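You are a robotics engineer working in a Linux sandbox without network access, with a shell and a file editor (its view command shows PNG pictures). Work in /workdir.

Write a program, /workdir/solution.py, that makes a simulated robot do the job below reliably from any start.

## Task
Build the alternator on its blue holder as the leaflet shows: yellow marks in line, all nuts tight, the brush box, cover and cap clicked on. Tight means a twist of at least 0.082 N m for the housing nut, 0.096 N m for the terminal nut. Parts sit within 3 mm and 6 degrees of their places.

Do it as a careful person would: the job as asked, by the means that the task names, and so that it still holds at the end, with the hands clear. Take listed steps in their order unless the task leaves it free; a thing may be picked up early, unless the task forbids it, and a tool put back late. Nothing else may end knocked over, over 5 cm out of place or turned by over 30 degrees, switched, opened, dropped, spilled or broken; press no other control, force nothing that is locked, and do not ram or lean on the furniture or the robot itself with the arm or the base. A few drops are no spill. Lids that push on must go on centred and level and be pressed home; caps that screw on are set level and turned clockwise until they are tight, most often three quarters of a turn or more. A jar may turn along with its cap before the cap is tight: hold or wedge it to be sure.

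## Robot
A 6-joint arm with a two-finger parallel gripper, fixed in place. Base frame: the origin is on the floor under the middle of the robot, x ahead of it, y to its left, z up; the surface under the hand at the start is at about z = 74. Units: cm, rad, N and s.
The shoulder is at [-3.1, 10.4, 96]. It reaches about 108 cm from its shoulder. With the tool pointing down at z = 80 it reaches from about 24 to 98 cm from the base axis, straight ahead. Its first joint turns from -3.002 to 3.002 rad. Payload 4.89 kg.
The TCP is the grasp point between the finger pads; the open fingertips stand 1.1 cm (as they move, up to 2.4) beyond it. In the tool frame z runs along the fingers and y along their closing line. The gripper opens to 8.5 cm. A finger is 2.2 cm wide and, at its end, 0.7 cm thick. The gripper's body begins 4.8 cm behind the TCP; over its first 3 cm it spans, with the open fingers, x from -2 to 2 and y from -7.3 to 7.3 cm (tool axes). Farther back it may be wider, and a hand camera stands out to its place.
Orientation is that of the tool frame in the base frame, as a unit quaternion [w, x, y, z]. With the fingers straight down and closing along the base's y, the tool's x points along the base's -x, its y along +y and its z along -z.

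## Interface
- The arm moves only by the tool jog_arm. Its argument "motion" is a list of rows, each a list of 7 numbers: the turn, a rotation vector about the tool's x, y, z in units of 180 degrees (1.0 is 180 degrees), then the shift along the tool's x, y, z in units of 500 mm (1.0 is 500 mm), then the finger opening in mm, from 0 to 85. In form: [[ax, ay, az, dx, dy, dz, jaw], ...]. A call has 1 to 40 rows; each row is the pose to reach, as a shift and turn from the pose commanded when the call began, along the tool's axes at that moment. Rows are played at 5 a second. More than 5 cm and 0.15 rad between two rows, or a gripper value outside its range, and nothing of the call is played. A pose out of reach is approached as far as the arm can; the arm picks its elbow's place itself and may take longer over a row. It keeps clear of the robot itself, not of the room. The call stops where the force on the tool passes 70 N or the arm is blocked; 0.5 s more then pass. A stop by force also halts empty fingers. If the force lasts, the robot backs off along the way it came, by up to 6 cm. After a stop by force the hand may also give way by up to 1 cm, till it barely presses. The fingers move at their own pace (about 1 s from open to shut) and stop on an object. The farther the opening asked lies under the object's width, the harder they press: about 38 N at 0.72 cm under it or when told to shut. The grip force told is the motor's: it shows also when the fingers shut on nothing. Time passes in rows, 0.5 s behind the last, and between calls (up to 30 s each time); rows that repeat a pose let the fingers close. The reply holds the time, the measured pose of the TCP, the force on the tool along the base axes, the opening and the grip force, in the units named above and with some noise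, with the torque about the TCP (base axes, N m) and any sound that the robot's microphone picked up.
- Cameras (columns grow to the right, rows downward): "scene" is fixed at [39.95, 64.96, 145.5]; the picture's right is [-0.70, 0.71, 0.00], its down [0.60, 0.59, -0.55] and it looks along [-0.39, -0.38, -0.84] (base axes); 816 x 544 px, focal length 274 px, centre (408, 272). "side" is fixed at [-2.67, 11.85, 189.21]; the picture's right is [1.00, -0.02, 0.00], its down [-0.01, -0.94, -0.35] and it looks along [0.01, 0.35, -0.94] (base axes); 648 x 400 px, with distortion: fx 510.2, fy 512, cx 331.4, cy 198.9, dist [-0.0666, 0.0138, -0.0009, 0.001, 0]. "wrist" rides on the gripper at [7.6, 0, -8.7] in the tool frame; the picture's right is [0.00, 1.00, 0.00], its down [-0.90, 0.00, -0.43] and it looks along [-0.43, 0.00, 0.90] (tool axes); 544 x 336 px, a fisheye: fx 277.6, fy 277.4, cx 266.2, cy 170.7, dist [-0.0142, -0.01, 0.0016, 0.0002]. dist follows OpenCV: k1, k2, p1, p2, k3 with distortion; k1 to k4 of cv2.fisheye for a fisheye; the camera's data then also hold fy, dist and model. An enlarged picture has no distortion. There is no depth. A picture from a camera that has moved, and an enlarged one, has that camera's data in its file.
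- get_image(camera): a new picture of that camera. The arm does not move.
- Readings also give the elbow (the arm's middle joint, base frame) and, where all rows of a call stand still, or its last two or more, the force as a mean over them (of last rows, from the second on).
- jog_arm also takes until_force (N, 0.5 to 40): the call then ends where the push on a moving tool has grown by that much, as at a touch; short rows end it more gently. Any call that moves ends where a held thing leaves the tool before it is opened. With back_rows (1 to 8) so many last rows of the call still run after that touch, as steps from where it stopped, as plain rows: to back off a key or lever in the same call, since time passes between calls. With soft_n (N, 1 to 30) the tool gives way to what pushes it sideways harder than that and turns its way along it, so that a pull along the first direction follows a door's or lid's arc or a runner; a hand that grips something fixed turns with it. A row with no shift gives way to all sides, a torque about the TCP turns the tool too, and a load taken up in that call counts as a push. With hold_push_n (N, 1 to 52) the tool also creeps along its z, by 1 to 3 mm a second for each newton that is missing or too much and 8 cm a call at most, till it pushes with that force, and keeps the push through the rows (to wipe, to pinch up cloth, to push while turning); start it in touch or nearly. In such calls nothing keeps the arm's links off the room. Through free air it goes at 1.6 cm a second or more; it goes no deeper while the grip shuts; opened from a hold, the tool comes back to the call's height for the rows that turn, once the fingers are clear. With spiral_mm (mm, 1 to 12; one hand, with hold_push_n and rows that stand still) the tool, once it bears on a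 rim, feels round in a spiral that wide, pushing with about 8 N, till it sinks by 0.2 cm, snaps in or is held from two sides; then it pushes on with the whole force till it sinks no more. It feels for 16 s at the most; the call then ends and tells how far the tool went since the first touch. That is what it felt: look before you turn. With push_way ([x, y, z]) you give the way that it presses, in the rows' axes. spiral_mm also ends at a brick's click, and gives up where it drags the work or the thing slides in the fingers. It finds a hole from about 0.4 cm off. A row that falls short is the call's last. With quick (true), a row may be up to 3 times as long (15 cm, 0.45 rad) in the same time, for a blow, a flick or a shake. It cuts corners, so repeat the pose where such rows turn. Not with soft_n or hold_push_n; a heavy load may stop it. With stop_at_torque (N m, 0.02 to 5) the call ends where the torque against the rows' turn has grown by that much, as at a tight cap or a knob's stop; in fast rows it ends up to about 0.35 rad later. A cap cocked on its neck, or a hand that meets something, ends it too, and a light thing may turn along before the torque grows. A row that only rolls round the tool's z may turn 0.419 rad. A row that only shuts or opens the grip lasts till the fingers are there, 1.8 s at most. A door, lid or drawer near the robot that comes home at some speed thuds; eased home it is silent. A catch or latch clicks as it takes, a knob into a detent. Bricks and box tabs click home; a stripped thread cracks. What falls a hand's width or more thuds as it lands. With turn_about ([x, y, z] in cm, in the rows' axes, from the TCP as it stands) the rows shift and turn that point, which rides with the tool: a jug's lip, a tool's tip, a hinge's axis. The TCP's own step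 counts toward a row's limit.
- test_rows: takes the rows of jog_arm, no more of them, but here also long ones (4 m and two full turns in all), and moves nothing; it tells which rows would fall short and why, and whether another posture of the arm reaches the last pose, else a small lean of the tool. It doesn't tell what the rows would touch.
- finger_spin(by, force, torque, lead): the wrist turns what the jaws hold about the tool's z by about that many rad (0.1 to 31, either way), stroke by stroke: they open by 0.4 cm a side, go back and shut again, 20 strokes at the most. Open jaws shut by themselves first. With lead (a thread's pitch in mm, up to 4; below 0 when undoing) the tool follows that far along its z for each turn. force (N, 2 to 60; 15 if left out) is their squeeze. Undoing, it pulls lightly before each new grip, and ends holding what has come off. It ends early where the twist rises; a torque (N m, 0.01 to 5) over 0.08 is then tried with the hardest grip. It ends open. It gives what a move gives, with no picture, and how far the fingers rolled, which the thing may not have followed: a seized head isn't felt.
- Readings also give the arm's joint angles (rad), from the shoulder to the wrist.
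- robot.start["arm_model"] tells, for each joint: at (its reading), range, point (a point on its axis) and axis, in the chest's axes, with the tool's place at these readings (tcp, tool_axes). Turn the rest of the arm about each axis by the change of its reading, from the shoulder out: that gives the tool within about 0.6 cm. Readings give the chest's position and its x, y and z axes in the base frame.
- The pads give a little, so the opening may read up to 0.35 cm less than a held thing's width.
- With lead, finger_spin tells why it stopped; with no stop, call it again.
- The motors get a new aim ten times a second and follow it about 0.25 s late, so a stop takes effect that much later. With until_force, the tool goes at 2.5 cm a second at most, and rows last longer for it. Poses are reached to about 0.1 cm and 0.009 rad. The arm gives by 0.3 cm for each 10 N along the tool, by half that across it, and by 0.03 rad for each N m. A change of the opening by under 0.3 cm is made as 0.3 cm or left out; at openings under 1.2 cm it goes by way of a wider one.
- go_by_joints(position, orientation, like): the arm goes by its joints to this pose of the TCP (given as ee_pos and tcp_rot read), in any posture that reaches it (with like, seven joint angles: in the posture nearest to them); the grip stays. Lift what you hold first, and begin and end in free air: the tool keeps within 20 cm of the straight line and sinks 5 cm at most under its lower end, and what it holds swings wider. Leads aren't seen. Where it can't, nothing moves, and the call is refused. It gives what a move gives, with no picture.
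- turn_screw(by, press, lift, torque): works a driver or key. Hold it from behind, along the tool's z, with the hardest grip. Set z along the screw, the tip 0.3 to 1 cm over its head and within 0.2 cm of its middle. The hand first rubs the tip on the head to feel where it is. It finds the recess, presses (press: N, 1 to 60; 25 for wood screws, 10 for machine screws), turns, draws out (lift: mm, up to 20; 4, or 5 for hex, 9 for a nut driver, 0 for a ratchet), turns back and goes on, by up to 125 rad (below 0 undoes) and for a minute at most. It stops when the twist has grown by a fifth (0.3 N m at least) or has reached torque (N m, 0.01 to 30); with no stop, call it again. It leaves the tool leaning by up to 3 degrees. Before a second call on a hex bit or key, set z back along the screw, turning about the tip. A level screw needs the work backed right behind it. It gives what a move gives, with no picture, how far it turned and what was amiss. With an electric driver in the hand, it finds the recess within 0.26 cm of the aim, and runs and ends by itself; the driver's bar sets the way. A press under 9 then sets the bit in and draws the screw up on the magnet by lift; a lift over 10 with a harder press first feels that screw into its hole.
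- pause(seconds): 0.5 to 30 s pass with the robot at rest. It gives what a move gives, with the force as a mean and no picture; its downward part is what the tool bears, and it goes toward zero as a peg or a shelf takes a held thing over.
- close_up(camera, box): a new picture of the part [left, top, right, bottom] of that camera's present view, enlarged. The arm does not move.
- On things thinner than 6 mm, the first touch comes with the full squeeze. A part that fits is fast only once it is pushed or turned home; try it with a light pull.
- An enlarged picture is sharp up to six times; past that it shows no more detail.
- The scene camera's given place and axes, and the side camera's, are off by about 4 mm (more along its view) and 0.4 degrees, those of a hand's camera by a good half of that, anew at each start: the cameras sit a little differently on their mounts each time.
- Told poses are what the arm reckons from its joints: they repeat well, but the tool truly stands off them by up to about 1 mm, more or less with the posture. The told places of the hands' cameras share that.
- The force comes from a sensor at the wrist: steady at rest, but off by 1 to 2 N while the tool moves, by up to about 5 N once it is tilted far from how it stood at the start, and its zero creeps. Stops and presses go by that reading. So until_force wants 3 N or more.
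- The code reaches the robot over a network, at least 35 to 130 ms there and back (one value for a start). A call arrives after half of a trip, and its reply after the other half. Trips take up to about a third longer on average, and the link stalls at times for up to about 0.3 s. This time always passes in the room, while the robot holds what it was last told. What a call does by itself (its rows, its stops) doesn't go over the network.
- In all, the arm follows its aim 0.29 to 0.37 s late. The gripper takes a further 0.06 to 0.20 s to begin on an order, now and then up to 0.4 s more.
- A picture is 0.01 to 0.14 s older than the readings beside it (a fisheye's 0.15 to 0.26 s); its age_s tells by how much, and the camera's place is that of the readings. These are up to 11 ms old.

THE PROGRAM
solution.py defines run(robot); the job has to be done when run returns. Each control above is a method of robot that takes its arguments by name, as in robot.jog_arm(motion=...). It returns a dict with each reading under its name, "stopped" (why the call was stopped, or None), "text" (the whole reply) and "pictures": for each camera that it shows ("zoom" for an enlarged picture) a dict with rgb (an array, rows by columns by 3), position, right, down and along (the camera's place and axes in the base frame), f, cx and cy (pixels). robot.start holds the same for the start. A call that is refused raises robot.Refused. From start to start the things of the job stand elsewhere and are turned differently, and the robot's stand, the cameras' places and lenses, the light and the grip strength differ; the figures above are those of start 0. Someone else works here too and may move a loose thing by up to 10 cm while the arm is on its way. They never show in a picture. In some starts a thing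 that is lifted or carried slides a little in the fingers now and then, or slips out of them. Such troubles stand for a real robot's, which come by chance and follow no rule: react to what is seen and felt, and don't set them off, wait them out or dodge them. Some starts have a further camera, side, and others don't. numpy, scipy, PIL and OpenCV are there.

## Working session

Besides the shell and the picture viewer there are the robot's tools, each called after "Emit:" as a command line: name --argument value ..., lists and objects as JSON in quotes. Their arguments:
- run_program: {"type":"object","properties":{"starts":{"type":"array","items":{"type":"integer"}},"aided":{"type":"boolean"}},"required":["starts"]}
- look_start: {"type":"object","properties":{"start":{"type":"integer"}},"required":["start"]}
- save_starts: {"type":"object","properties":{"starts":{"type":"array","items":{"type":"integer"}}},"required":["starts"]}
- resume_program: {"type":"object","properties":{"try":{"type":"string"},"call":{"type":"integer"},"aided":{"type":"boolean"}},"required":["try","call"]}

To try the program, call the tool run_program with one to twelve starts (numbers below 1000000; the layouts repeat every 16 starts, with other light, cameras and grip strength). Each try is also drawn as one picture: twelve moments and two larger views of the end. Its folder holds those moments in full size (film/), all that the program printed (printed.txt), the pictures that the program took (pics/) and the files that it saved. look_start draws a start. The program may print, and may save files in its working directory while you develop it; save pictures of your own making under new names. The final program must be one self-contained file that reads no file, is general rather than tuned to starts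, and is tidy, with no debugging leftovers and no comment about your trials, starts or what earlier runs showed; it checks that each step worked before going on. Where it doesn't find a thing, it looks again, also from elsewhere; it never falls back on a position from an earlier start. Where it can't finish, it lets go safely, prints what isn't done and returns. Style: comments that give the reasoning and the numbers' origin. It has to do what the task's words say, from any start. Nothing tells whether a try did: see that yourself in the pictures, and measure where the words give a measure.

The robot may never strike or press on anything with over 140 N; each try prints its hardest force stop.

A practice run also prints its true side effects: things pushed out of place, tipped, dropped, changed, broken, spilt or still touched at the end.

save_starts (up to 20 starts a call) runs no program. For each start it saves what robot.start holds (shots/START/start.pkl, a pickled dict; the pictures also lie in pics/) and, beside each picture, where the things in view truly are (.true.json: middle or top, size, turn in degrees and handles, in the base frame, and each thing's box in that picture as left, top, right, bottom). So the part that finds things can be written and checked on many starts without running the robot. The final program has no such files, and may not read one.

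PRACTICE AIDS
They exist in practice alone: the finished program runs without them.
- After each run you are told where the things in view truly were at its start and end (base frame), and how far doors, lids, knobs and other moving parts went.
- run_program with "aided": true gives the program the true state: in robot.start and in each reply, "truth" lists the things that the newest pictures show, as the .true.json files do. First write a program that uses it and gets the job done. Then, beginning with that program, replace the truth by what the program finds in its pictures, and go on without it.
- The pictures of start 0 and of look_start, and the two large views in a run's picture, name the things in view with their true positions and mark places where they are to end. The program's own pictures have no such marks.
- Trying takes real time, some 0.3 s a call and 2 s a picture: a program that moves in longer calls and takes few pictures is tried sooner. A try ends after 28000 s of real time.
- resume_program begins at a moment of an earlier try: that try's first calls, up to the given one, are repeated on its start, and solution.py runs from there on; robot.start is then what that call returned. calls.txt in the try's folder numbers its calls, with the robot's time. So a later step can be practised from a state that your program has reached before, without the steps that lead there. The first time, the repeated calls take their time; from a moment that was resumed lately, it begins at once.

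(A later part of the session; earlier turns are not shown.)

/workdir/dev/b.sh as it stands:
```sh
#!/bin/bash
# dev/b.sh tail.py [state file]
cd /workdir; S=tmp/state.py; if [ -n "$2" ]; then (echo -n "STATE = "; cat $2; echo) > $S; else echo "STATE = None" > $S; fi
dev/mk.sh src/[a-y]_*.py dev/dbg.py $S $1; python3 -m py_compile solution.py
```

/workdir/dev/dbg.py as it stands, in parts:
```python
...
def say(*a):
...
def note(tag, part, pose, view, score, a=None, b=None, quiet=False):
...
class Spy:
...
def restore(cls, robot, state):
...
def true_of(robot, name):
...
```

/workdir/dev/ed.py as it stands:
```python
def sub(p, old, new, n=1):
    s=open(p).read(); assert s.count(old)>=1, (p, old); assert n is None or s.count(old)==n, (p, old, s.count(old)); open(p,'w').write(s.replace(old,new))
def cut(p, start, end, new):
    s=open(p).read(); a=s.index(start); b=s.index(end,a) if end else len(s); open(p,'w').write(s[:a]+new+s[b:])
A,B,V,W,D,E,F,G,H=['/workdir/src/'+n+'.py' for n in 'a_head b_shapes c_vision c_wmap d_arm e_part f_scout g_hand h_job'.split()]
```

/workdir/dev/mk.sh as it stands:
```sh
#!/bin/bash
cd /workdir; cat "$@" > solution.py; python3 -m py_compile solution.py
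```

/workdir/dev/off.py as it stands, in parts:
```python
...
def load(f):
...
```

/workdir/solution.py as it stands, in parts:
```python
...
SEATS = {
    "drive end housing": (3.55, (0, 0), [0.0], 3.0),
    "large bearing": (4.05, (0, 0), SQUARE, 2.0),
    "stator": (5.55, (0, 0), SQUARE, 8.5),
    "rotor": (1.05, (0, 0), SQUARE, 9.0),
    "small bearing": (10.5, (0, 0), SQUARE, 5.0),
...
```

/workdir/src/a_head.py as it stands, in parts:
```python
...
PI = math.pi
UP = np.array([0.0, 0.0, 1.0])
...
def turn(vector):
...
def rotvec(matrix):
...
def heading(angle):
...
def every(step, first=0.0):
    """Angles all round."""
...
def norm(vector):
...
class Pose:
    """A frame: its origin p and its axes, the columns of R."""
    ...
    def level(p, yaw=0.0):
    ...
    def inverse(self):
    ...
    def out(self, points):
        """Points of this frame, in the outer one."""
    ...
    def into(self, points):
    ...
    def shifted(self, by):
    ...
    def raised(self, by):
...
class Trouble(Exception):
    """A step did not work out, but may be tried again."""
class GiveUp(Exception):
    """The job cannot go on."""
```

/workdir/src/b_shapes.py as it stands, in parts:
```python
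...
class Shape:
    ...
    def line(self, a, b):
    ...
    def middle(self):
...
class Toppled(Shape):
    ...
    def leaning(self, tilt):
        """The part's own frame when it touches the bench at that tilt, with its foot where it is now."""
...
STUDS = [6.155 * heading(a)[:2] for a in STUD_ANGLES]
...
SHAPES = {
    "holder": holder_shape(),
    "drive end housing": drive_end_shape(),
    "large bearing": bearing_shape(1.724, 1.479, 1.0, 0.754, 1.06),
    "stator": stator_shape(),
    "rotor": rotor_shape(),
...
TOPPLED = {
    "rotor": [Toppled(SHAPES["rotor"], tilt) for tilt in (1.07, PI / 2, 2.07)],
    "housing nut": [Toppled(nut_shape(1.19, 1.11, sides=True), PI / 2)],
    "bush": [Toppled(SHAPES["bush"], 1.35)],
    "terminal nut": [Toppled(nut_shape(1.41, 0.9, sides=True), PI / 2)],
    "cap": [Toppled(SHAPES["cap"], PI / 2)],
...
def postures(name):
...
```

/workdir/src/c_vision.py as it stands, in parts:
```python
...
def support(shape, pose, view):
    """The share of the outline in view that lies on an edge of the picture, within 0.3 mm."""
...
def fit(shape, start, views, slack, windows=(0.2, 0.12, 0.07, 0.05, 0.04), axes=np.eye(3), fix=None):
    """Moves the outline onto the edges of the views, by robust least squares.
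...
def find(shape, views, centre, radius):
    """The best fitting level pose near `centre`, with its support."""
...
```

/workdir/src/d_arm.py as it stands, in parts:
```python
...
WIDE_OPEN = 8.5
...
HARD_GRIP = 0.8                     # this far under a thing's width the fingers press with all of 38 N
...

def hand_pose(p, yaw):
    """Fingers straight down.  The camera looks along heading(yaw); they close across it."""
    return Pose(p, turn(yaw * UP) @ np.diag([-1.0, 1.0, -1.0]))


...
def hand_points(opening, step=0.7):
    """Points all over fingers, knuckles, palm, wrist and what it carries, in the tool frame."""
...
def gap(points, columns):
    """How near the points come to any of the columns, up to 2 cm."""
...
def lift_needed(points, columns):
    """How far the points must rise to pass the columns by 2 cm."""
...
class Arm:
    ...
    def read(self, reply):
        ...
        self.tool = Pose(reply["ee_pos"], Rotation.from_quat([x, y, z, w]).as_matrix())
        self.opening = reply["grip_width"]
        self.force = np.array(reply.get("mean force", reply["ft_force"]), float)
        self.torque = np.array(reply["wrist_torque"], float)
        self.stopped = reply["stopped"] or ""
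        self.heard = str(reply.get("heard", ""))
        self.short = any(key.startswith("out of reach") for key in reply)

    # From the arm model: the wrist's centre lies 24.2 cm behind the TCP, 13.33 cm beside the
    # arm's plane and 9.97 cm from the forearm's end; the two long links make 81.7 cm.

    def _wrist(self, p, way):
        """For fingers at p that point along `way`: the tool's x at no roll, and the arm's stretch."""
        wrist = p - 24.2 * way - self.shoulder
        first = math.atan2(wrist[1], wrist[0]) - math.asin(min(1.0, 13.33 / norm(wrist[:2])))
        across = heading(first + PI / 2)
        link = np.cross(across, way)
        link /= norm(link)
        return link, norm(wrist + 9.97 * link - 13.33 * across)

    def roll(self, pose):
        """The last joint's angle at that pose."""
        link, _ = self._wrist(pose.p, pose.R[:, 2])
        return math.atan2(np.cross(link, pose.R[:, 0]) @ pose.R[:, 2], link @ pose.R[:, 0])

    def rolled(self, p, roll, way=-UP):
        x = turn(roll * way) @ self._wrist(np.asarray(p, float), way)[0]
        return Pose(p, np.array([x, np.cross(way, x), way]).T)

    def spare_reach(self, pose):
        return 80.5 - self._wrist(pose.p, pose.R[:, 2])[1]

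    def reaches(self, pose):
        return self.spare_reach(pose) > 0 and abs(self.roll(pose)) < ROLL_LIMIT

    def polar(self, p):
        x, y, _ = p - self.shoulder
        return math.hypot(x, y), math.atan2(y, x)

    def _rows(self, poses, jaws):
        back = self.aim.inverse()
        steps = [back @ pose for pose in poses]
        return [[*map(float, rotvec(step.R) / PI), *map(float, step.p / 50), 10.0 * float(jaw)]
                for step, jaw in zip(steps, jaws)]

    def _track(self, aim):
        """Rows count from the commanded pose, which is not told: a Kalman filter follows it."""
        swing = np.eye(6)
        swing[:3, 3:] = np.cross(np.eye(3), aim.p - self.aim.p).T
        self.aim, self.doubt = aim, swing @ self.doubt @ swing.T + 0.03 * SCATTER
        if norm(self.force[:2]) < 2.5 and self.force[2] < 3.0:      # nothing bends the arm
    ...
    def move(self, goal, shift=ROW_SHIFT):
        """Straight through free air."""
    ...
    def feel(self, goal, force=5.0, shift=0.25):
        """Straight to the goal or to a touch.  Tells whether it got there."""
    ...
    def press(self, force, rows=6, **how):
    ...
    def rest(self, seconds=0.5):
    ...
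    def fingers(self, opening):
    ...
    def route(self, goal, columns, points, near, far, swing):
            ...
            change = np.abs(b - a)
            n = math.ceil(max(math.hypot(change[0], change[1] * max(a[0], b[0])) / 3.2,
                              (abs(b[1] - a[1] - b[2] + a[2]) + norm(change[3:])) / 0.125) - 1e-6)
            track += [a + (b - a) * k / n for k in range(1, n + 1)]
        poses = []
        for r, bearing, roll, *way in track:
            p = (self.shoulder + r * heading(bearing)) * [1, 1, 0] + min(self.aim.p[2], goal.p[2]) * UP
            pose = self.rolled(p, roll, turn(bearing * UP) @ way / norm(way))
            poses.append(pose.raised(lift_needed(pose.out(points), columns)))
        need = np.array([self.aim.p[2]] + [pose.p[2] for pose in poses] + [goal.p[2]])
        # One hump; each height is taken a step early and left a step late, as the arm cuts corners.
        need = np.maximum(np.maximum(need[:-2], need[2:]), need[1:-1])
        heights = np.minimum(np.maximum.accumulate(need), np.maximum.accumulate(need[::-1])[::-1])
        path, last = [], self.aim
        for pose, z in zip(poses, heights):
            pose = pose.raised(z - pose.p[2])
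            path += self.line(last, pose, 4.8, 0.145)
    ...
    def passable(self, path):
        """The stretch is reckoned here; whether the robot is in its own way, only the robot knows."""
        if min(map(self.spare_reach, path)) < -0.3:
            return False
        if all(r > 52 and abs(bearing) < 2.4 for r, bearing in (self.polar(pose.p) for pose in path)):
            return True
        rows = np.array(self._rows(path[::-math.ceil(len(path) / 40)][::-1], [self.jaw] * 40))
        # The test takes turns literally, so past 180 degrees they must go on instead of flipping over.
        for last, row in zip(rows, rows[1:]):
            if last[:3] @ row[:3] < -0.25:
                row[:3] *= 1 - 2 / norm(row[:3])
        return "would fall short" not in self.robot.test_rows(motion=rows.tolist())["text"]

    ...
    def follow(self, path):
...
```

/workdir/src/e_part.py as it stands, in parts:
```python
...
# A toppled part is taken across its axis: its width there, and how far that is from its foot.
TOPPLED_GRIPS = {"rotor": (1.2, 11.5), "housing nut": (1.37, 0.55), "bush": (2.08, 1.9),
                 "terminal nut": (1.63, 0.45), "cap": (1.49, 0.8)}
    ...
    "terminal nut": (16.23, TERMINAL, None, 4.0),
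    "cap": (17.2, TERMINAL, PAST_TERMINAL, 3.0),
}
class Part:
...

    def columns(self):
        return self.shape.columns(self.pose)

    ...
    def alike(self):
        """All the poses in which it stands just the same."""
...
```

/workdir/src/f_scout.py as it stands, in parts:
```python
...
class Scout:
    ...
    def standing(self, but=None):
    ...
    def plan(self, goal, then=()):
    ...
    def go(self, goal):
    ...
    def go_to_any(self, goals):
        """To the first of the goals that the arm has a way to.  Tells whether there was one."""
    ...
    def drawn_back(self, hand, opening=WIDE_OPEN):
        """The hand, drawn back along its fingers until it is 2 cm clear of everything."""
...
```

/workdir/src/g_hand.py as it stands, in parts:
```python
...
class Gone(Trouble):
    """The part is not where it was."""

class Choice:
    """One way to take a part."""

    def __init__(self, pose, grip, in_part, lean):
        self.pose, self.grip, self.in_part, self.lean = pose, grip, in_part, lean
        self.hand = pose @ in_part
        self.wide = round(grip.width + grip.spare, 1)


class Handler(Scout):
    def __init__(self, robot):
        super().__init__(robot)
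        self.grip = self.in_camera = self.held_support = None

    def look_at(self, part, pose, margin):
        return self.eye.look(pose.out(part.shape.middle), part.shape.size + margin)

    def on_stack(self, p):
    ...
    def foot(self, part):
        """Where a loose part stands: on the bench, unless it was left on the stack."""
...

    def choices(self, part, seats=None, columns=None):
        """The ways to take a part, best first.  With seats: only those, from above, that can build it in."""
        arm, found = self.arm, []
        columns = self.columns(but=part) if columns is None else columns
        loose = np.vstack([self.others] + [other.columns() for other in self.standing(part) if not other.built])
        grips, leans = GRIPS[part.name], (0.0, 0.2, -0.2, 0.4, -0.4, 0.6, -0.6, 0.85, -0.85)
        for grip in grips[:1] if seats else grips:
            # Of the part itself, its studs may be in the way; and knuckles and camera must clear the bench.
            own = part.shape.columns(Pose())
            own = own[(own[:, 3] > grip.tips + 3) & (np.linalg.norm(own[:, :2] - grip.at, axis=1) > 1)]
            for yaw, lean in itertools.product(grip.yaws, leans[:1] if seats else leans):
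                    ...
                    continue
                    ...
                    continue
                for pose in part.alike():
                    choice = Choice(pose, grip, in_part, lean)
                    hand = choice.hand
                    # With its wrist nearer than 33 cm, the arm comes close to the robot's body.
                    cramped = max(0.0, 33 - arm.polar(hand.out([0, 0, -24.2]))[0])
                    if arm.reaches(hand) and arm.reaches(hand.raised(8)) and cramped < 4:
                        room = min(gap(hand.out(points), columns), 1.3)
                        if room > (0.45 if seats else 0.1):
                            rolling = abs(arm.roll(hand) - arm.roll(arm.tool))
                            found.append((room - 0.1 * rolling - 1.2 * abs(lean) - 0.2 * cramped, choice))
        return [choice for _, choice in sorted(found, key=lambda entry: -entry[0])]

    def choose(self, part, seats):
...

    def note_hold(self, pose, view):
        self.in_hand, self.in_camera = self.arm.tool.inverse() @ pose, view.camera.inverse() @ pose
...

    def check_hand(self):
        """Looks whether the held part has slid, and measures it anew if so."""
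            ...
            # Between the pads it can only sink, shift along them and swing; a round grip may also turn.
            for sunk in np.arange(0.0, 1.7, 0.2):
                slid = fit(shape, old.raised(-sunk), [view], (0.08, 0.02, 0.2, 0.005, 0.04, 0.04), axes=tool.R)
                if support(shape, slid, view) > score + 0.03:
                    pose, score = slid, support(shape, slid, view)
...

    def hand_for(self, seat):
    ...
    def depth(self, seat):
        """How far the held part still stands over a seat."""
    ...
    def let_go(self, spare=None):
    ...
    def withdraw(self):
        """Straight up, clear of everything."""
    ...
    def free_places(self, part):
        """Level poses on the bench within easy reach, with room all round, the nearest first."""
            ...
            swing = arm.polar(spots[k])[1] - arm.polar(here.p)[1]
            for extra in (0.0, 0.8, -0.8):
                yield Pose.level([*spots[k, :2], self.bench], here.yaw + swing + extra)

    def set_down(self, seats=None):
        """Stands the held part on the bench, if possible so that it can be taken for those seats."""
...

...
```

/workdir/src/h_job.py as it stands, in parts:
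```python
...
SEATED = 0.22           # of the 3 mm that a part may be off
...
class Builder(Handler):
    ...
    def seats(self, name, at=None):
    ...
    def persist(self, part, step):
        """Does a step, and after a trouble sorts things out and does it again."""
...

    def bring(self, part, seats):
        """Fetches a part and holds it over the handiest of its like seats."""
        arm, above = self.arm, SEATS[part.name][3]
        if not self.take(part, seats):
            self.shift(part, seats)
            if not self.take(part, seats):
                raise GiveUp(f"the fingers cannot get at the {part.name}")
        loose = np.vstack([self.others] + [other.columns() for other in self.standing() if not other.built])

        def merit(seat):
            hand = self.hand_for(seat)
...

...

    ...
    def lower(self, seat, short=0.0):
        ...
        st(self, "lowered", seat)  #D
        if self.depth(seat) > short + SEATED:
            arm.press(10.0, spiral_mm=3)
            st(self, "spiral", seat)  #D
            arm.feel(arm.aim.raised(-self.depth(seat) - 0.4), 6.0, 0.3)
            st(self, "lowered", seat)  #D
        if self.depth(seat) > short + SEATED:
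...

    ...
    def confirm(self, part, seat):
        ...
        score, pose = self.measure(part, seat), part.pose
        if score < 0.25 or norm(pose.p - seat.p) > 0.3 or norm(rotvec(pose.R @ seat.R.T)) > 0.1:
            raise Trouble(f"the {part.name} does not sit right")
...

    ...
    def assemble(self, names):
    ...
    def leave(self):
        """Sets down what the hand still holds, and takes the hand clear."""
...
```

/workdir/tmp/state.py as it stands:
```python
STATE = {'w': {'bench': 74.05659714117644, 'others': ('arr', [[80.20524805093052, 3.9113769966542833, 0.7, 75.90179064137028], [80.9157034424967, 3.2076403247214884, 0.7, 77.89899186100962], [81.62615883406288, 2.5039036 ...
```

```bash
cd /workdir; python3 - <<'EOF'
exec(open('/workdir/dev/ed.py').read())
cut(D,'    # From the arm model: the wrist','    def reaches(self, pose):','''    # From the arm model: the wrist's centre lies 24.2 cm behind the TCP, 13.33 cm beside the
    # arm's plane and 9.97 cm from the forearm's end; upper arm and forearm are 42.5 and 39.2 cm long.

    def _wrist(self, p, way):
        """For fingers at p that point along `way`: the tool's x at no roll, and the forearm's end."""
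        wrist = p - 24.2 * way - self.shoulder
        first = math.atan2(wrist[1], wrist[0]) - math.asin(min(1.0, 13.33 / norm(wrist[:2])))
        across = heading(first + PI / 2)
        link = np.cross(across, way)
        link /= norm(link)
        return link, wrist + 9.97 * link - 13.33 * across

    def roll(self, pose):
        """The last joint's angle at that pose."""
        link, _ = self._wrist(pose.p, pose.R[:, 2])
        return math.atan2(np.cross(link, pose.R[:, 0]) @ pose.R[:, 2], link @ pose.R[:, 0])

    def rolled(self, p, roll, way=-UP):
        x = turn(roll * way) @ self._wrist(np.asarray(p, float), way)[0]
        return Pose(p, np.array([x, np.cross(way, x), way]).T)

    def spare_reach(self, pose):
        return 80.5 - norm(self._wrist(pose.p, pose.R[:, 2])[1])

    def links(self, pose):
        """Points on the underside of wrist and forearm, which hang low when the hand leans."""
        link, end = self._wrist(pose.p, pose.R[:, 2])
        wrist, across = pose.out([0, 0, -24.2]) - self.shoulder, np.cross(UP, end) / norm(end[:2])
        along = (norm(end) ** 2 + 42.5 ** 2 - 39.2 ** 2) / (2 * norm(end))
        elbow = (along * end + math.sqrt(max(0.0, 42.5 ** 2 - along ** 2)) * np.cross(end, across)) / norm(end)
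        axis = np.vstack([np.linspace(wrist - 2 * link, wrist + 9.97 * link, 4),
                          np.linspace(wrist + 9.97 * link, end - 2 * across, 5), np.linspace(end, elbow, 10)])
        return (self.shoulder + axis[:, None] + LINK_SKIN).reshape(-1, 3)

''')
sub(D,'''

def hand_pose(p, yaw):''','''LINK_SKIN = 5.0 * np.array([-UP] + [heading(a) - 0.5 * UP for a in every(PI / 3)])      # links are 9 cm thick


def hand_pose(p, yaw):''')
sub(D,'''            poses.append(pose.raised(lift_needed(pose.out(points), columns)))''','''            poses.append(pose.raised(max(lift_needed(pose.out(points), columns),
                                         lift_needed(self.links(pose), columns) - 1.5)))''')
sub(D,'''        if all(r > 52 and abs(bearing) < 2.4 for r, bearing in (self.polar(pose.p) for pose in path)):
            return True''','''        places = [self.polar(pose.p) for pose in path]
        if all(r > 52 and abs(bearing) < 2.4 for r, bearing in places) and all(pose.R[2, 2] < -0.99 for pose in path):
            return True''')

cut(G,'class Choice:','class Handler','''class Choice:
    """One way to take a part, and the hand's path from there if it has to be stood up."""

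    def __init__(self, pose, grip, in_part, lean):
        self.pose, self.grip, self.lean = pose, grip, lean
        self.hand = pose @ in_part
        self.wide = round(grip.width + grip.spare, 1)
        self.tipping = []


''')
cut(G,'    def choices(self','    def note_hold','''    def room(self, hand, points, columns):
        """How near hand and arm come to anything at a pose; below zero if the arm cannot take it."""
        arm = self.arm
        # With its wrist nearer than 33 cm, the arm comes close to the robot's body.
        cramped = max(0.0, 33 - arm.polar(hand.out([0, 0, -24.2]))[0])
        if not arm.reaches(hand) or cramped > 4:
            return -1.0
        links = arm.links(hand)
        return min(gap(hand.out(points), columns), gap(links, columns), links[:, 2].min() - self.bench - 1.0,
                   1.3 - 0.2 * cramped)

    def tipping(self, shape, choice, columns):
        """The path on which the hand stands a toppled part up, and the room along it."""
        in_part = (choice.pose @ shape.rest).inverse() @ choice.hand
        points = hand_points(choice.wide, 1.5)
        clear = np.where(points[:, 2] < -2, 1.0, 0.15)      # of the bench, for knuckles and fingertips
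        options = [(-1.0, [])]
        # The heavy rotor should pivot on its foot; where there is no room for that, the foot is dragged.
        for drag in (0.0, 0.5, 1.0):
            path = []
            for tilt in np.linspace(shape.tilt, 0.0, 2 + int(shape.tilt / 0.09))[1:]:
                hand = choice.pose @ shape.leaning(tilt) @ in_part
                rise = max(0.25, (self.bench + clear - hand.out(points)[:, 2]).max())
                path.append(hand.shifted(drag * (choice.hand.p - hand.p) * [1, 1, 0] + rise * UP))
            stands = shape.upright.columns(path[-1] @ in_part.inverse())
            # A small part falls by the last rise when it is let go; after more than 1.3 cm it might tumble.
            if rise < 1.3 and gap(np.c_[stands[:, :2], np.full(len(stands), self.bench)], columns) > 0.7:
                options.append((min(self.room(hand, points, columns) for hand in path[::-3]) - 0.2 * drag, path))
        return max(options, key=lambda option: option[0])

    def choices(self, part, seats=None, columns=None):
        """The ways to take a part, best first.  With seats: only those, from above, that can build it in."""
        arm, shape, found = self.arm, part.shape, []
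        if seats and shape.tilt:
            return []
        columns = self.columns(but=part) if columns is None else columns
        loose = np.vstack([self.others] + [other.columns() for other in self.standing(part) if not other.built])
        grips, leans = part.grips(), (0.0, 0.2, -0.2, 0.4, -0.4, 0.6, -0.6, 0.8, -0.8, 0.95)
        for grip in grips[:1] if seats else grips:
            # Of the part itself, its studs may be in the way; and knuckles and camera must clear the bench.
            own = shape.columns(Pose())
            own = own[(own[:, 3] > grip.tips + 3) & (np.linalg.norm(own[:, :2] - grip.at, axis=1) > 1)]
            for yaw, lean in itertools.product(grip.yaws, leans[:1] if seats else leans):
                in_part, points = grip.hand(yaw, lean), hand_points(round(grip.width + grip.spare, 1))
                if gap(in_part.out(points), own) < 0.4 or in_part.out(points[points[:, 2] < -2])[:, 2].min() < 1.5:
                    continue
                if seats and not any(arm.reaches(seat @ in_part) and gap((seat @ in_part).out(points), loose) > 0.5
                                     for seat in seats):
                    continue
                # A hand that leans towards a toppled part's top leans the other way once that stands.
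                slant = max(abs(lean), abs(shape.tilt - lean * math.cos(yaw))) if shape.tilt else abs(lean)
                for pose in part.alike() if slant < 1.3 else ():
                    choice = Choice(pose, grip, in_part, lean)
                    room = self.room(choice.hand, points, columns) if arm.reaches(choice.hand.raised(8)) else -1.0
                    if shape.tilt and room > 0.1:
                        further, choice.tipping = self.tipping(shape, choice, columns)
                        room = min(room, further)
                    if room > (0.45 if seats else 0.1):
                        rolling = abs(arm.roll(choice.hand) - arm.roll(arm.tool))
                        found.append((room - 0.1 * rolling - 1.2 * slant, choice))
        return [choice for _, choice in sorted(found, key=lambda entry: -entry[0])]

    def choose(self, part, seats):
        """The best way that the arm can get to, with the path to where the hand begins to feel its way in."""
        for choice in self.choices(part, seats)[:4 if seats else 12]:
            stage = self.drawn_back(choice.hand.raised(1.5), choice.wide)
            self.arm.jaw = choice.wide
            path = self.plan(stage, then=[choice.hand] + choice.tipping)
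            if path:
                return choice, path
        return None, None

    def inspect(self, part, hand):
        """Measures a loose part closely, with the hand turned as it will be to take it."""
        arm, shape = self.arm, part.shape
        arm.jaw = WIDE_OPEN
        # Seen from nearly straight above, an error in height does not shift the part.
        distance = 3.5 + 1.2 * shape.size + shape.height - shape.middle[2]
        turned = arm.rolled(hand.p, math.copysign(2.7, arm.roll(hand)), hand.R[:, 2])
        goals = [self.drawn_back(Pose(part.pose.out(shape.middle), R) @ Pose((-aside, 0, -distance)))
                 for R in (hand.R, turned.R) for aside in (6.5 - 0.5 * shape.size, 1.0, -2.0)]
        near = sorted(goals, key=lambda goal: norm(goal.p - hand.p) > distance + 12)
        if not self.go_to_any(near):
            raise GiveUp(f"the arm cannot get to the {part.name}")
        arm.rest()
        views = [self.look_at(part, part.pose, 1.5)]
        score, pose = find(shape, views, self.foot(part), 1.5)
        note("look", part, pose, views[0], score)  #D
        if part.name in TOPPLED and (shape.tilt or score < 0.56):
            # A second view, from a little aside, tells how it lies.
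            if self.go_to_any([self.drawn_back(arm.aim @ Pose((0, aside, 0))) for aside in (4.5, -4.5)]):
                arm.rest()
                views.append(self.look_at(part, part.pose, 1.5))
            score, pose, shape = max(((*find(shape, views, self.foot(part), 1.5), shape) for shape in postures(part.name)),
                                     key=lambda entry: entry[0])
            note(f"look2_{shape.tilt:.1f}", type("P", (), dict(name=part.name, shape=shape)), pose, views[-1], score)  #D
        if score < 0.5:
            part.missed.append(part.pose.p)
            raise Gone(f"the {part.name} is not where it was")
        part.shape, part.pose = shape, pose

    def take(self, part, seats=None):
        """Takes a part up, and turns it upright if it has toppled.  Returns the way it did, if there was one."""
        arm = self.arm
        for _ in range(2):
            choice, _ = self.choose(part, seats)
            if not choice:
                return None
            self.inspect(part, choice.hand)
            choice, path = self.choose(part, seats)
            if not choice:
                return None
            if abs(arm.roll(choice.hand) - arm.roll(arm.tool)) < 0.6 or not seats:
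                break
        grip, hand, stage = choice.grip, choice.hand, path[-1]
        arm.follow(path)
        if not (arm.feel(hand.raised(1.5), 6.0, 0.5) if choice.lean else True) or not arm.feel(hand, 6.0, 0.45):
            arm.move(stage, 1.0)
            raise Trouble(f"the fingers touched something at the {part.name}")
        arm.fingers(grip.width - HARD_GRIP)
        say("gripped", part.name, arm.opening, arm.force, arm.tool.p - hand.p, "lean", choice.lean)  #D
        # The pads give a little; on nothing, the fingers would shut by all that was asked.
        if not -0.4 < arm.opening - grip.width < 0.25 + abs(choice.lean):
            arm.fingers(max(choice.wide, arm.opening + 0.6))
            arm.move(stage, 1.5)
            raise Trouble(f"the fingers did not get the {part.name}")
        view = self.look_at(part, choice.pose, 0.6)
        slack = (0.04, 0.2, part.shape.on_bench[2] / 2, 0.005, 0.005, 0.05)     # the fingers have centred it
        pose = fit(part.shape, choice.pose, [view], slack, axes=arm.tool.R)
        note("grip", part, pose, view, support(part.shape, pose, view), arm.tool.inverse() @ choice.pose, arm.tool.inverse() @ pose)  #D
        if choice.tipping:
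            part.shape, pose = SHAPES[part.name], pose @ part.shape.rest
        self.held, self.grip = part, grip
        self.note_hold(pose, view)
        arm.follow(choice.tipping or arm.line(arm.aim, hand.raised(1.5), 0.6) + arm.line(hand.raised(1.5), stage, 1.5))
        return choice

''')
sub(G,'''            for sunk in np.arange(0.0, 1.7, 0.2):
                slid = fit(shape, old.raised(-sunk), [view], (0.08, 0.02, 0.2, 0.005, 0.04, 0.04), axes=tool.R)
''','''            for swing, sunk in itertools.product((0.0, 0.15, -0.15), np.arange(0.0, 1.7, 0.2)):
                guess = (tool @ Pose(R=turn([0, swing, 0])) @ tool.inverse() @ old).raised(-sunk)
                slid = fit(shape, guess, [view], (0.08, 0.02, 0.2, 0.005, 0.04, 0.04), axes=tool.R)
''')
cut(G,'    def set_down(self','zzzz' and None,'''    def stand(self, place):
        """Lowers the held part on to the bench beneath it and lets go.  Tells whether it got there."""
        arm, part = self.arm, self.held
        arm.rest()
        with contextlib.suppress(Trouble):
            self.check_hand()
        hand = self.hand_for(place)
        arm.move(hand.raised(1.6), 0.7)
        arm.feel(hand.raised(-0.5), 4.0, 0.2)
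        say("set down", part.name, place.p, self.depth(place))  #D
        if self.depth(place) > 1.4:
            arm.move(hand.raised(4.0), 1.0)
            return False
        self.let_go()
        part.pose = Pose.level([*part.pose.p[:2], self.bench], part.pose.yaw)
        self.withdraw()
        return True

    def set_down(self, seats=None):
        """Stands the held part in a free place, if possible so that it can be taken for those seats."""
        part = self.held
        for place in self.free_places(part):
            hand, part.pose = self.hand_for(place), place
            if (self.room(hand.raised(1.0), hand_points(round(self.arm.opening + 1.5, 1)), self.columns()) > 0.5
                    and (not seats or self.choices(part, seats)) and self.go_to_any([hand.raised(3.0)])
                    and self.stand(place)):
                return
        raise GiveUp(f"there is no place to set the {part.name} down")

    def shift(self, part, seats):
        """Stands a toppled part up, or brings a part from an awkward place to a free one."""
        choice = self.take(part)
        if not choice:
            raise GiveUp(f"the fingers cannot get at the {part.name}")
        here = self.arm.tool @ self.in_hand
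        if not (choice.tipping and self.stand(Pose.level([*here.p[:2], self.bench], here.yaw))):
            self.set_down(seats)


''')
sub(H,'''        if not self.take(part, seats):
            self.shift(part, seats)
            if not self.take(part, seats):
                raise GiveUp(f"the fingers cannot get at the {part.name}")
''','''        for _ in range(4):
            if self.take(part, seats):
                break
            self.shift(part, seats)
        else:
            raise GiveUp(f"the fingers cannot get at the {part.name}")
''')
sub(H,'''        if self.depth(seat) > short + SEATED:
            arm.press(10.0, spiral_mm=3)''','''        if self.depth(seat) > short + SEATED:
            with contextlib.suppress(Trouble):      # it may be home, and only have slid in the fingers
                self.check_hand()
        if self.depth(seat) > short + SEATED:
            arm.press(10.0, spiral_mm=3)''')
sub(H,'''        if score < 0.25 or norm(pose.p - seat.p) > 0.3 or norm(rotvec(pose.R @ seat.R.T)) > 0.1:''','''        off = pose.p - seat.p
        if score < 0.25 or norm(off[:2]) > 0.3 or abs(off[2]) > 0.33 or norm(rotvec(pose.R @ seat.R.T)) > 0.1:''')
sub(E,'"cap": (17.2,','"cap": (17.42,')
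EOF
cat > tmp/u4.py <<'EOF'
exec(open('/workdir/dev/off.py').read()); exec(open('/workdir/dev/dbg.py').read())
import sys
class R:
    start=pickle.load(open('/workdir/shots/1/start.pkl','rb'))
w=restore(Builder,R,eval(open('/workdir/runs/025_start1/state_0200_stator.txt').read()))
for name in TOPPLED:
    part=w.part(name)
    for s in TOPPLED[name]:
        part.shape=s; out=[]; t=time.time()
        for r,b in ((50,1.4),(70,0.0),(85,0.1)):
          row=[]
          for yaw in every(PI/4):
            part.pose=Pose.level(w.arm.shoulder*[1,1,0]+r*heading(b)+w.bench*UP,b+yaw)
            c=w.choices(part,None,np.array([[0,0,1.,0]]))
            row.append(f"{c[0].lean:+.2f}" if c else '  -  ')
          out.append(' '.join(row))
        print(name,round(s.tilt,2),' | '.join(out),round(time.time()-t,1))
    part.shape=SHAPES[name]
EOF
python3 tmp/u4.py
```

```text
rotor 1.07 +0.60 +0.60 +0.60 -0.60 -0.40 -0.60 +0.60 +0.60 | +0.40 +0.60 +0.60 -0.60 -0.60 -0.60 +0.60 +0.60 | +0.00 +0.00 +0.60 -0.80 -0.80 -0.60 +0.60 +0.00 1.5
rotor 1.57 +0.80 +0.80 +0.80 -0.80 -0.40 +0.80 +0.80 +0.80 | +0.40 +0.80 +0.80 -0.80 -0.80 -0.80 +0.80 +0.60 |   -     -   +0.80   -     -     -   +0.80   -   1.1
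rotor 2.07   -     -     -     -     -     -     -     -   |   -     -     -     -     -     -     -     -   |   -     -     -     -     -     -     -     -   0.8
housing nut 1.57 +0.95 +0.80 +0.80 -0.60 -0.60 +0.80 +0.80 +0.80 |   -   +0.80 +0.80 +0.80   -   +0.80 +0.80 +0.80 |   -     -   +0.80   -     -     -   +0.80   -   0.7
bush 1.35 +0.80 +0.60 +0.60 -0.60 -0.60 -0.60 +0.60 +0.60 | +0.60 +0.60 +0.60 -0.60 -0.60 -0.60 +0.60 +0.60 |   -   -0.20 +0.60 +0.95   -   +0.95 +0.60   -   1.1
terminal nut 1.57 +0.80 +0.80 +0.80 -0.60 -0.60 +0.80 +0.80 +0.80 |   -   +0.80 +0.80 +0.80   -   +0.80 +0.80 +0.80 |   -     -   +0.80   -     -     -   +0.80   -   0.7
cap 1.57 +0.95 +0.80 +0.80 -0.60 -0.60 +0.80 +0.80 +0.80 |   -   +0.80 +0.80 +0.80   -   +0.80 +0.80 +0.80 |   -     -   +0.80   -     -     -   +0.80   -   0.7
```

```bash
cd /workdir; python3 - <<'EOF'
exec(open('/workdir/dev/ed.py').read())
sub(E,'"rotor": (1.2, 11.5)','"rotor": (1.2, 12.0)')
sub(G,'''                # A hand that leans towards a toppled part's top leans the other way once that stands.
                slant = max(abs(lean), abs(shape.tilt - lean * math.cos(yaw))) if shape.tilt else abs(lean)
                for pose in part.alike() if slant < 1.3 else ():
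                    choice = Choice(pose, grip, in_part, lean)
                    room = self.room(choice.hand, points, columns) if arm.reaches(choice.hand.raised(8)) else -1.0
                    if shape.tilt and room > 0.1:
                        further, choice.tipping = self.tipping(shape, choice, columns)
                        room = min(room, further)
                    if room > (0.45 if seats else 0.1):
                        rolling = abs(arm.roll(choice.hand) - arm.roll(arm.tool))
                        found.append((room - 0.1 * rolling - 1.2 * slant, choice))
''','''                for pose in part.alike():
                    choice = Choice(pose, grip, in_part, lean)
                    room = self.room(choice.hand, points, columns) if arm.reaches(choice.hand.raised(8)) else -1.0
                    if room > (0.45 if seats else 0.1):
                        merit = room - 1.2 * abs(lean)
                        # A hand that leans towards a toppled part's top leans the other way once that stands.
                        after = abs(shape.tilt - lean * math.cos(yaw))
                        further, path = self.tipping(shape, choice, columns) if shape.tilt and after < 1.3 else (0, [])
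                        if further > 0.1:
                            merit, choice.tipping = 3.0 + min(room, further) - 1.2 * max(abs(lean), after), path
                        found.append((merit - 0.1 * abs(arm.roll(choice.hand) - arm.roll(arm.tool)), choice))
''')
sub(G,'''            if (self.room(hand.raised(1.0), hand_points(round(self.arm.opening + 1.5, 1)), self.columns()) > 0.5
                    and (not seats or self.choices(part, seats)) and self.go_to_any([hand.raised(3.0)])
                    and self.stand(place)):
                return
''','''            if self.room(hand.raised(1.0), hand_points(round(self.arm.opening + 1.5, 1)), self.columns()) < 0.5:
                continue
            if part.shape.tilt and not any(choice.tipping for choice in self.choices(part)):
                continue
            if seats and not part.shape.tilt and not self.choices(part, seats):
                continue
            if self.go_to_any([hand.raised(3.0)]) and self.stand(place):
                return
''')
sub(G,'''"""Stands the held part in a free place, if possible so that it can be taken for those seats."""''','''"""Sets the held part down in a free place where it can be stood up, or taken for those seats."""''')
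sub(G,"for extra in (0.0, 0.8, -0.8):","for extra in (0.0, 0.8, -0.8, 1.6, -1.6):")
sub('/workdir/tmp/u4.py','''f"{c[0].lean:+.2f}" if c''','''f"{c[0].lean:+.2f}"+" c"[not c[0].tipping] if c''')
EOF
python3 tmp/u4.py
cat > dev/r3.py <<'EOF'
def run(robot):
    robot = Spy(robot)
    w = restore(Builder, robot, STATE)
    w.assemble(["rotor"])
    say(true_of(robot, "rotor"))
EOF
dev/b.sh dev/r3.py runs/025_start1/state_0200_stator.txt
```

```text
rotor 1.07 +0.60  +0.60  +0.60  -0.60  -0.40  -0.60  +0.60  +0.60  | +0.40  +0.60  +0.60  -0.60  -0.60  -0.60  +0.60  +0.60  | -0.20  +0.00  +0.60  -0.80  -0.80  -0.60  +0.60  +0.00  1.6
rotor 1.57 +0.80  +0.80  +0.80  -0.80  -0.40  +0.80  +0.80  +0.80  | +0.40  +0.60  +0.80  -0.80  -0.80  -0.80  +0.80  +0.60  | -0.20c +0.00c +0.80  +0.00c +0.00c +0.00c +0.80  +0.00c 1.3
rotor 2.07   -     -     -     -     -     -     -     -   |   -     -     -     -     -     -     -     -   |   -     -     -     -     -     -     -     -   0.8
housing nut 1.57 +0.95  +0.80  +0.80  -0.60  -0.60  +0.80  +0.80  +0.80  | +0.00c +0.80  +0.80  +0.80  +0.00c +0.80  +0.80  +0.80  | +0.00c +0.00c +0.80  +0.00c +0.00c +0.00c +0.80  +0.00c 0.9
bush 1.35 +0.80  +0.60  +0.60  -0.60  -0.60  -0.60  +0.60  +0.60  | +0.60  +0.60  +0.60  -0.60  -0.60  -0.60  +0.60  +0.60  | +0.00c -0.20  +0.60  +0.95  +0.00c +0.95  +0.60  +0.00c 1.2
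terminal nut 1.57 +0.80  +0.80  +0.80  -0.60  -0.60  +0.80  +0.80  +0.80  | +0.00c +0.80  +0.80  +0.80  +0.00c +0.80  +0.80  +0.80  | +0.00c +0.00c +0.80  +0.00c +0.00c +0.00c +0.80  +0.00c 0.8
cap 1.57 +0.95  +0.80  +0.80  -0.60  -0.60  +0.80  +0.80  +0.80  | +0.00c +0.80  +0.80  +0.80  +0.00c +0.80  +0.80  +0.80  | +0.00c +0.00c +0.80  +0.00c +0.00c +0.00c +0.80  +0.00c 0.9
```

Emit:
resume_program --try "025_start1" --call 200 --aided true

```text
start 1: the program ran to its end; ended at 433 s after 79 calls; force stops 0; side effects: none; picture: runs/028_start1/film.png
truly, at the start (base frame, cm): drive end housing middle [26.1, 37.8, 78.9], turned -61.0 degrees; large bearing middle [77.8, 34.5, 74.5], turned 165.0 degrees; wound stator middle [26.2, 65.4, 76.2], turned -69.0 degrees; small rotor middle [41.7, 55.2, 80.9], turned -100.0 degrees; small bearing middle [46.7, 13.6, 74.4], turned 80.0 degrees; bearing sleeve middle [35.5, 44.7, 74.5], turned 162.0 degrees; slip ring housing middle [2.7, 60.9, 79.0], turned -108.0 degrees; small rectifier middle [65.0, 36.6, 75.0], turned 162.0 degrees; blue regulator middle [52.9, 57.1, 75.0], turned -38.0 degrees; terminal bush middle [60.9, 19.6, 75.2], turned -132.0 degrees; housing nut middle [60.1, 25.6, 74.5], turned 150.0 degrees; housing nut middle [89.8, 18.7, 74.5], turned -126.0 degrees; housing nut middle [33.8, 29.0, 74.5], turned 71.0 degrees; housing nut middle [66.9, 26.5, 74.5], turned -65.0 degrees; brush box middle [46.8, 33.3, 75.0], turned 112.0 degrees; end cover middle [75.9, 17.7, 76.3], turned 38.0 degrees
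truly, at the end (base frame, cm): drive end housing middle [49.1, 45.2, 82.5], turned -45.0 degrees; wound stator middle [48.9, 45.4, 81.8], turned -98.0 degrees; small rotor middle [49.0, 45.4, 81.9], turned -60.0 degrees; small bearing middle [46.7, 13.6, 74.4], turned 80.0 degrees; bearing sleeve middle [35.5, 44.7, 74.5], turned 162.0 degrees; slip ring housing middle [2.7, 60.9, 79.0], turned -108.0 degrees; small rectifier middle [65.0, 36.6, 75.0], turned 162.0 degrees; blue regulator middle [33.4, 55.2, 75.0], turned -20.0 degrees; terminal bush middle [60.9, 19.6, 75.2], turned -132.0 degrees; housing nut middle [60.1, 25.6, 74.5], turned 150.0 degrees; housing nut middle [89.8, 18.7, 74.5], turned -126.0 degrees; housing nut middle [33.8, 29.0, 74.5], turned 71.0 degrees; housing nut middle [66.9, 26.5, 74.5], turned -65.0 degrees; brush box middle [46.8, 33.3, 75.0], turned 112.0 degrees; end cover middle [75.9, 17.7, 76.3], turned 38.0 degrees; terminal nut middle [71.7, 31.6, 74.4], turned -162.0 degrees
[205 328s] look rotor [10.086 44.524 74.195] -0.0 tilt 0.000 sup 0.69 
[209 336s] gripped rotor 0.39 [-0.13 -0.19 -0.04] [ 0.064 -0.034 -0.005] lean 0.0
Trying again: the fingers did not get the rotor.
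[219 346s] look rotor [10.996 45.836 73.998] -0.0 tilt 0.000 sup 0.23 
[223 349s] look2_0.0 rotor [11.566 45.449 73.966] -0.0 tilt 0.000 sup 0.24 
Trying again: the rotor is not where it was.
[232 359s] search rotor 1.07 (array([14.992, 49.214, 74.097]), -2.386272161390206)
[237 368s] look rotor [14.778 49.261 74.071] -2.344 tilt 0.000 sup 0.59 
[241 372s] look2_1.1 rotor [14.795 49.294 74.046] -2.344 tilt 0.000 sup 0.63 
[246 382s] gripped rotor 1.2 [-0.07 -0.7   0.68] [0.024 0.008 0.019] lean -0.6
[247 382s] grip rotor [14.752 49.296 74.024] -2.351 tilt 0.005 sup 0.54 d=[0.036 0.032 0.002] r=[0.    0.002 0.008]
[250 387s] hand rotor [18.511 53.341 74.116] -2.333 tilt 0.035 sup 0.67 d=[0.342 0.096 0.259] r=[-0.001  0.036 -0.02 ]
[252 391s] set down rotor [18.898 53.516 74.057] 0.062
[259 398s] look rotor [18.704 53.591 74.162] 0.0 tilt 0.000 sup 0.63 
[262 406s] gripped rotor 1.15 [ 0.38 -0.75  0.51] [ 0.016  0.019 -0.052] lean 0.0
[263 406s] grip rotor [18.641 53.639 74.051] 0.785 tilt 0.001 sup 0.70 d=[0.012 0.078 0.111] r=[ 0.001 -0.    -0.   ]
[267 413s] hand rotor [48.966 45.436 85.115] 0.794 tilt 0.005 sup 0.62 d=[0. 0. 0.] r=[0. 0. 0.]
[269 421s] lowered depth -0.051 tips 10.983 F [-0.3  0.2 -8.3] T [ 0.06 -0.05  0.01] w 1.15 stopped in row 32: the force o 
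[277 431s] CONFIRM rotor [-0.044  0.063  1.06 ] off [0.013 0.076 0.01 ] tilt 0.003 yaw 0.002 sup [0.61  0.606 0.541 0.532]
Done: rotor.
[279 432s] [([49.0, 45.4, 81.9], None)]
```

```bash
cd /workdir; python3 - <<'EOF'
exec(open('/workdir/dev/ed.py').read())
sub(G,'''            # Of the part itself, its studs may be in the way; and knuckles and camera must clear the bench.
            own = shape.columns(Pose())
            own = own[(own[:, 3] > grip.tips + 3) & (np.linalg.norm(own[:, :2] - grip.at, axis=1) > 1)]
            for yaw, lean in itertools.product(grip.yaws, leans[:1] if seats else leans):
                in_part, points = grip.hand(yaw, lean), hand_points(round(grip.width + grip.spare, 1))
                if gap(in_part.out(points), own) < 0.4 or in_part.out(points[points[:, 2] < -2])[:, 2].min() < 1.5:
                    continue
''','''            for yaw, lean in itertools.product(grip.yaws, leans[:1] if seats else leans):
                in_part, points = grip.hand(yaw, lean), hand_points(round(grip.width + grip.spare, 1))
                # Knuckles and camera must clear the bench.
                if part.in_the_way(grip, in_part.out(points)) or in_part.out(points[points[:, 2] < -2])[:, 2].min() < 1.5:
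                    continue
''')
sub(E,'''    def columns(self):
''','''    def in_the_way(self, grip, points):
        """Whether the part's own studs, or the body of a toppled rotor, would meet those points of the hand."""
        own = SHAPES[self.name].columns(Pose())
        if self.shape.tilt:
            return gap(self.shape.rest.into(points), own[own[:, 2] > 2]) < 0.2
        return gap(points, own[(own[:, 3] > grip.tips + 3) & (np.linalg.norm(own[:, :2] - grip.at, axis=1) > 1)]) < 0.4

    def columns(self):
''')
sub(H,'''    def bring(self, part, seats):
        """Fetches a part and holds it over the handiest of its like seats."""
        arm, above = self.arm, SEATS[part.name][3]
        for _ in range(4):
            if self.take(part, seats):
                break
            self.shift(part, seats)
        else:
            raise GiveUp(f"the fingers cannot get at the {part.name}")
''','''    def fetch(self, part, seats):
        """Takes a part so that it can be built in.  If need be, it is first moved or stood up."""
        for _ in range(4):
            if self.take(part, seats):
                return
            self.shift(part, seats)
        raise GiveUp(f"the fingers cannot get at the {part.name}")

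    def bring(self, part, seats):
        """Fetches a part and holds it over the handiest of its like seats."""
        arm, above = self.arm, SEATS[part.name][3]
        self.fetch(part, seats)
''')
EOF
python3 tmp/u4.py | head -3
cat > dev/r4.py <<'EOF'
def run(robot):
    robot = Spy(robot)
    w = restore(Builder, robot, STATE)
    arm = w.arm
    for name, tilt in (("bush", 0.6), ("cap", 1.0), ("housing nut", 1.05), ("terminal nut", 1.2)):
        try:
            part = w.part(name); seats = w.seats(name, STUDS[0] if name == "housing nut" else None)
            w.persist(part, lambda: w.fetch(part, seats))
            place = next(w.free_places(part)); print(place.p)
            hand = w.arm.rolled(place.p + 7 * UP, 1.2)
            w.go(hand)
            goal = hand @ Pose(R=turn([0, tilt, 0]))
            low = min(goal.out(hand_points(3.0))[:, 2].min(), (goal @ w.in_hand).p[2] - 0.7)
            arm.move(goal); arm.move(goal.raised(w.bench + 0.5 - low), 0.7)
            w.let_go(); part.pose = Pose.level([*part.pose.p[:2], w.bench]); w.withdraw()
            say("LAID", name)
            w.persist(part, lambda: w.fetch(part, seats))
            say("GOT", name)
            w.set_down()
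        except (GiveUp, Trouble) as e:
            say("FAILED", name, e); w.leave()
EOF
dev/b.sh dev/r4.py runs/025_start1/state_0200_stator.txt
```

```text
rotor 1.07 +0.60  +0.60  +0.60  -0.60  -0.40  -0.60  +0.60  +0.60  | +0.40  +0.60  +0.60  -0.60  -0.60  -0.60  +0.60  +0.60  | -0.20  +0.00  +0.60  -0.80  -0.80  -0.60  +0.60  +0.00  1.6
rotor 1.57 +0.80  +0.80  +0.80  -0.80  -0.40  +0.80  +0.80  +0.80  | +0.40  +0.60  +0.80  -0.80  -0.80  -0.80  +0.80  +0.60  | -0.20c +0.00c +0.80  +0.00c +0.00c +0.00c +0.80  +0.00c 1.2
rotor 2.07 +0.95  +0.95  +0.95  -0.40c -0.40c +0.95  +0.95  +0.95  | +0.40c +0.80  +0.95  -0.40c -0.40c +0.95  +0.95  +0.40c |   -     -   +0.95  -0.40c -0.40c -0.40c +0.95    -   0.5
```

Emit:
resume_program --try "025_start1" --call 200 --aided true

```text
start 1: the program ran to its end; ended at 646 s after 243 calls; force stops 6, the hardest at 77 N; side effects: none; picture: runs/029_start1/film.png
truly, at the start (base frame, cm): drive end housing middle [26.1, 37.8, 78.9], turned -61.0 degrees; large bearing middle [77.8, 34.5, 74.5], turned 165.0 degrees; wound stator middle [26.2, 65.4, 76.2], turned -69.0 degrees; small rotor middle [41.7, 55.2, 80.9], turned -100.0 degrees; small bearing middle [46.7, 13.6, 74.4], turned 80.0 degrees; bearing sleeve middle [35.5, 44.7, 74.5], turned 162.0 degrees; slip ring housing middle [2.7, 60.9, 79.0], turned -108.0 degrees; small rectifier middle [65.0, 36.6, 75.0], turned 162.0 degrees; blue regulator middle [52.9, 57.1, 75.0], turned -38.0 degrees; terminal bush middle [60.9, 19.6, 75.2], turned -132.0 degrees; housing nut middle [60.1, 25.6, 74.5], turned 150.0 degrees; housing nut middle [89.8, 18.7, 74.5], turned -126.0 degrees; housing nut middle [33.8, 29.0, 74.5], turned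 71.0 degrees; housing nut middle [66.9, 26.5, 74.5], turned -65.0 degrees; brush box middle [46.8, 33.3, 75.0], turned 112.0 degrees; end cover middle [75.9, 17.7, 76.3], turned 38.0 degrees
truly, at the end (base frame, cm): drive end housing middle [49.1, 45.2, 82.5], turned -45.0 degrees; large bearing middle [49.0, 45.4, 78.6], turned 143.0 degrees; wound stator middle [48.9, 45.4, 81.8], turned -98.0 degrees; small rotor middle [10.1, 44.5, 80.9], turned -71.0 degrees; small bearing middle [46.7, 13.6, 74.4], turned 80.0 degrees; bearing sleeve middle [35.5, 44.7, 74.5], turned 162.0 degrees; slip ring housing middle [2.7, 60.9, 79.0], turned -108.0 degrees; small rectifier middle [65.0, 36.6, 75.0], turned 162.0 degrees; blue regulator middle [33.4, 55.2, 75.0], turned -20.0 degrees; terminal bush middle [54.8, 17.1, 75.2], turned 85.0 degrees; housing nut middle [60.1, 25.6, 74.5], turned 150.0 degrees; housing nut middle [89.8, 18.7, 74.5], turned -126.0 degrees; housing nut middle [33.8, 29.0, 74.5], turned 71.0 degrees; housing nut middle [67.5, 25.7, 74.5], turned -25.0 degrees; brush box middle [46.8, 33.3, 75.0], turned 112.0 degrees; end cover middle [77.1, 16.1, 76.3], turned 39.0 degrees
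he measured one.
[349 510s] FAILED cap the cap would not go in
[357 517s] look housing nut [66.846 26.502 74.147] 0.96 tilt 0.000 sup 0.92 
[360 523s] gripped housing nut 1.2 [0.6  0.85 0.29] [-0.026 -0.052  0.013] lean 0.0
[361 523s] grip housing nut [66.798 26.515 74.109] -2.167 tilt 0.000 sup 1.00 d=[ 0.048 -0.017  0.038] r=[ 0.     0.    -0.015]
[67.476 25.699 74.057]
[367 537s] LAID housing nut
[372 542s] look housing nut [67.155 27.088 74.042] 0.146 tilt 0.000 sup 0.46 
[375 544s] look2_1.6 housing nut [67.182 27.058 74.071] -0.91 tilt 0.000 sup 0.91 
[378 548s] look housing nut [67.169 27.05  74.148] -0.904 tilt 0.000 sup 0.86 
[381 552s] look2_1.6 housing nut [67.171 27.054 74.05 ] -0.908 tilt 0.000 sup 0.89 
[384 558s] gripped housing nut 1.37 [ 0.32 -0.06 -0.18] [0.074 0.018 0.031] lean 0.0
[385 558s] grip housing nut [67.186 27.121 74.052] -0.92 tilt 0.002 sup 0.98 d=[ 0.044  0.053 -0.002] r=[-0.002  0.     0.012]
[389 565s] hand housing nut [67.525 25.827 77.061] 0.658 tilt 0.004 sup 0.99 d=[0. 0. 0.] r=[0. 0. 0.]
[391 570s] set down housing nut [67.476 25.699 74.057] 0.034
[398 576s] look housing nut [67.508 25.757 74.131] 0.671 tilt 0.000 sup 0.94 
[398 576s] look2_1.6 housing nut [67.508 25.757 74.131] 0.671 tilt 0.000 sup 0.94 
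[403 585s] gripped housing nut 1.37 [1.2  1.19 1.25] [-0.032 -0.001 -0.006] lean 0.8
[404 585s] grip housing nut [67.403 25.797 74.155] 0.66 tilt 0.009 sup 0.76 d=[0.057 0.097 0.023] r=[-0.001  0.     0.014]
[407 590s] hand housing nut [70.008 27.844 74.872] 0.661 tilt 0.017 sup 0.88 d=[0. 0. 0.] r=[0. 0. 0.]
[409 594s] set down housing nut [70.035 27.893 74.057] 0.58
[416 601s] look housing nut [70.271 27.943 74.15 ] 0.621 tilt 0.000 sup 0.99 
[419 608s] gripped housing nut 1.2 [-0.56  0.   -0.35] [-0.001 -0.003  0.001] lean 0.0
[420 608s] grip housing nut [70.219 27.954 74.136] -0.421 tilt 0.001 sup 1.00 d=[0.012 0.052 0.013] r=[-0.001 -0.    -0.006]
[421 610s] GOT housing nut
[424 613s] hand housing nut [67.411 25.696 77.062] -0.433 tilt 0.001 sup 0.99 d=[0. 0. 0.] r=[0. 0. 0.]
[426 617s] set down housing nut [67.476 25.699 74.057] 0.076
[431 623s] look terminal nut [71.677 31.679 74.074] 0.316 tilt 0.000 sup 0.90 
[434 629s] gripped terminal nut 1.4 [0.35 0.79 0.54] [ 0.033  0.001 -0.012] lean 0.0
[435 629s] grip terminal nut [71.623 31.716 74.059] -0.721 tilt 0.000 sup 0.90 d=[0.009 0.065 0.015] r=[-0.    0.   -0.01]
[75.95  29.965 74.057]
[441 644s] FAILED terminal nut the arm did not get through: out of reach
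```

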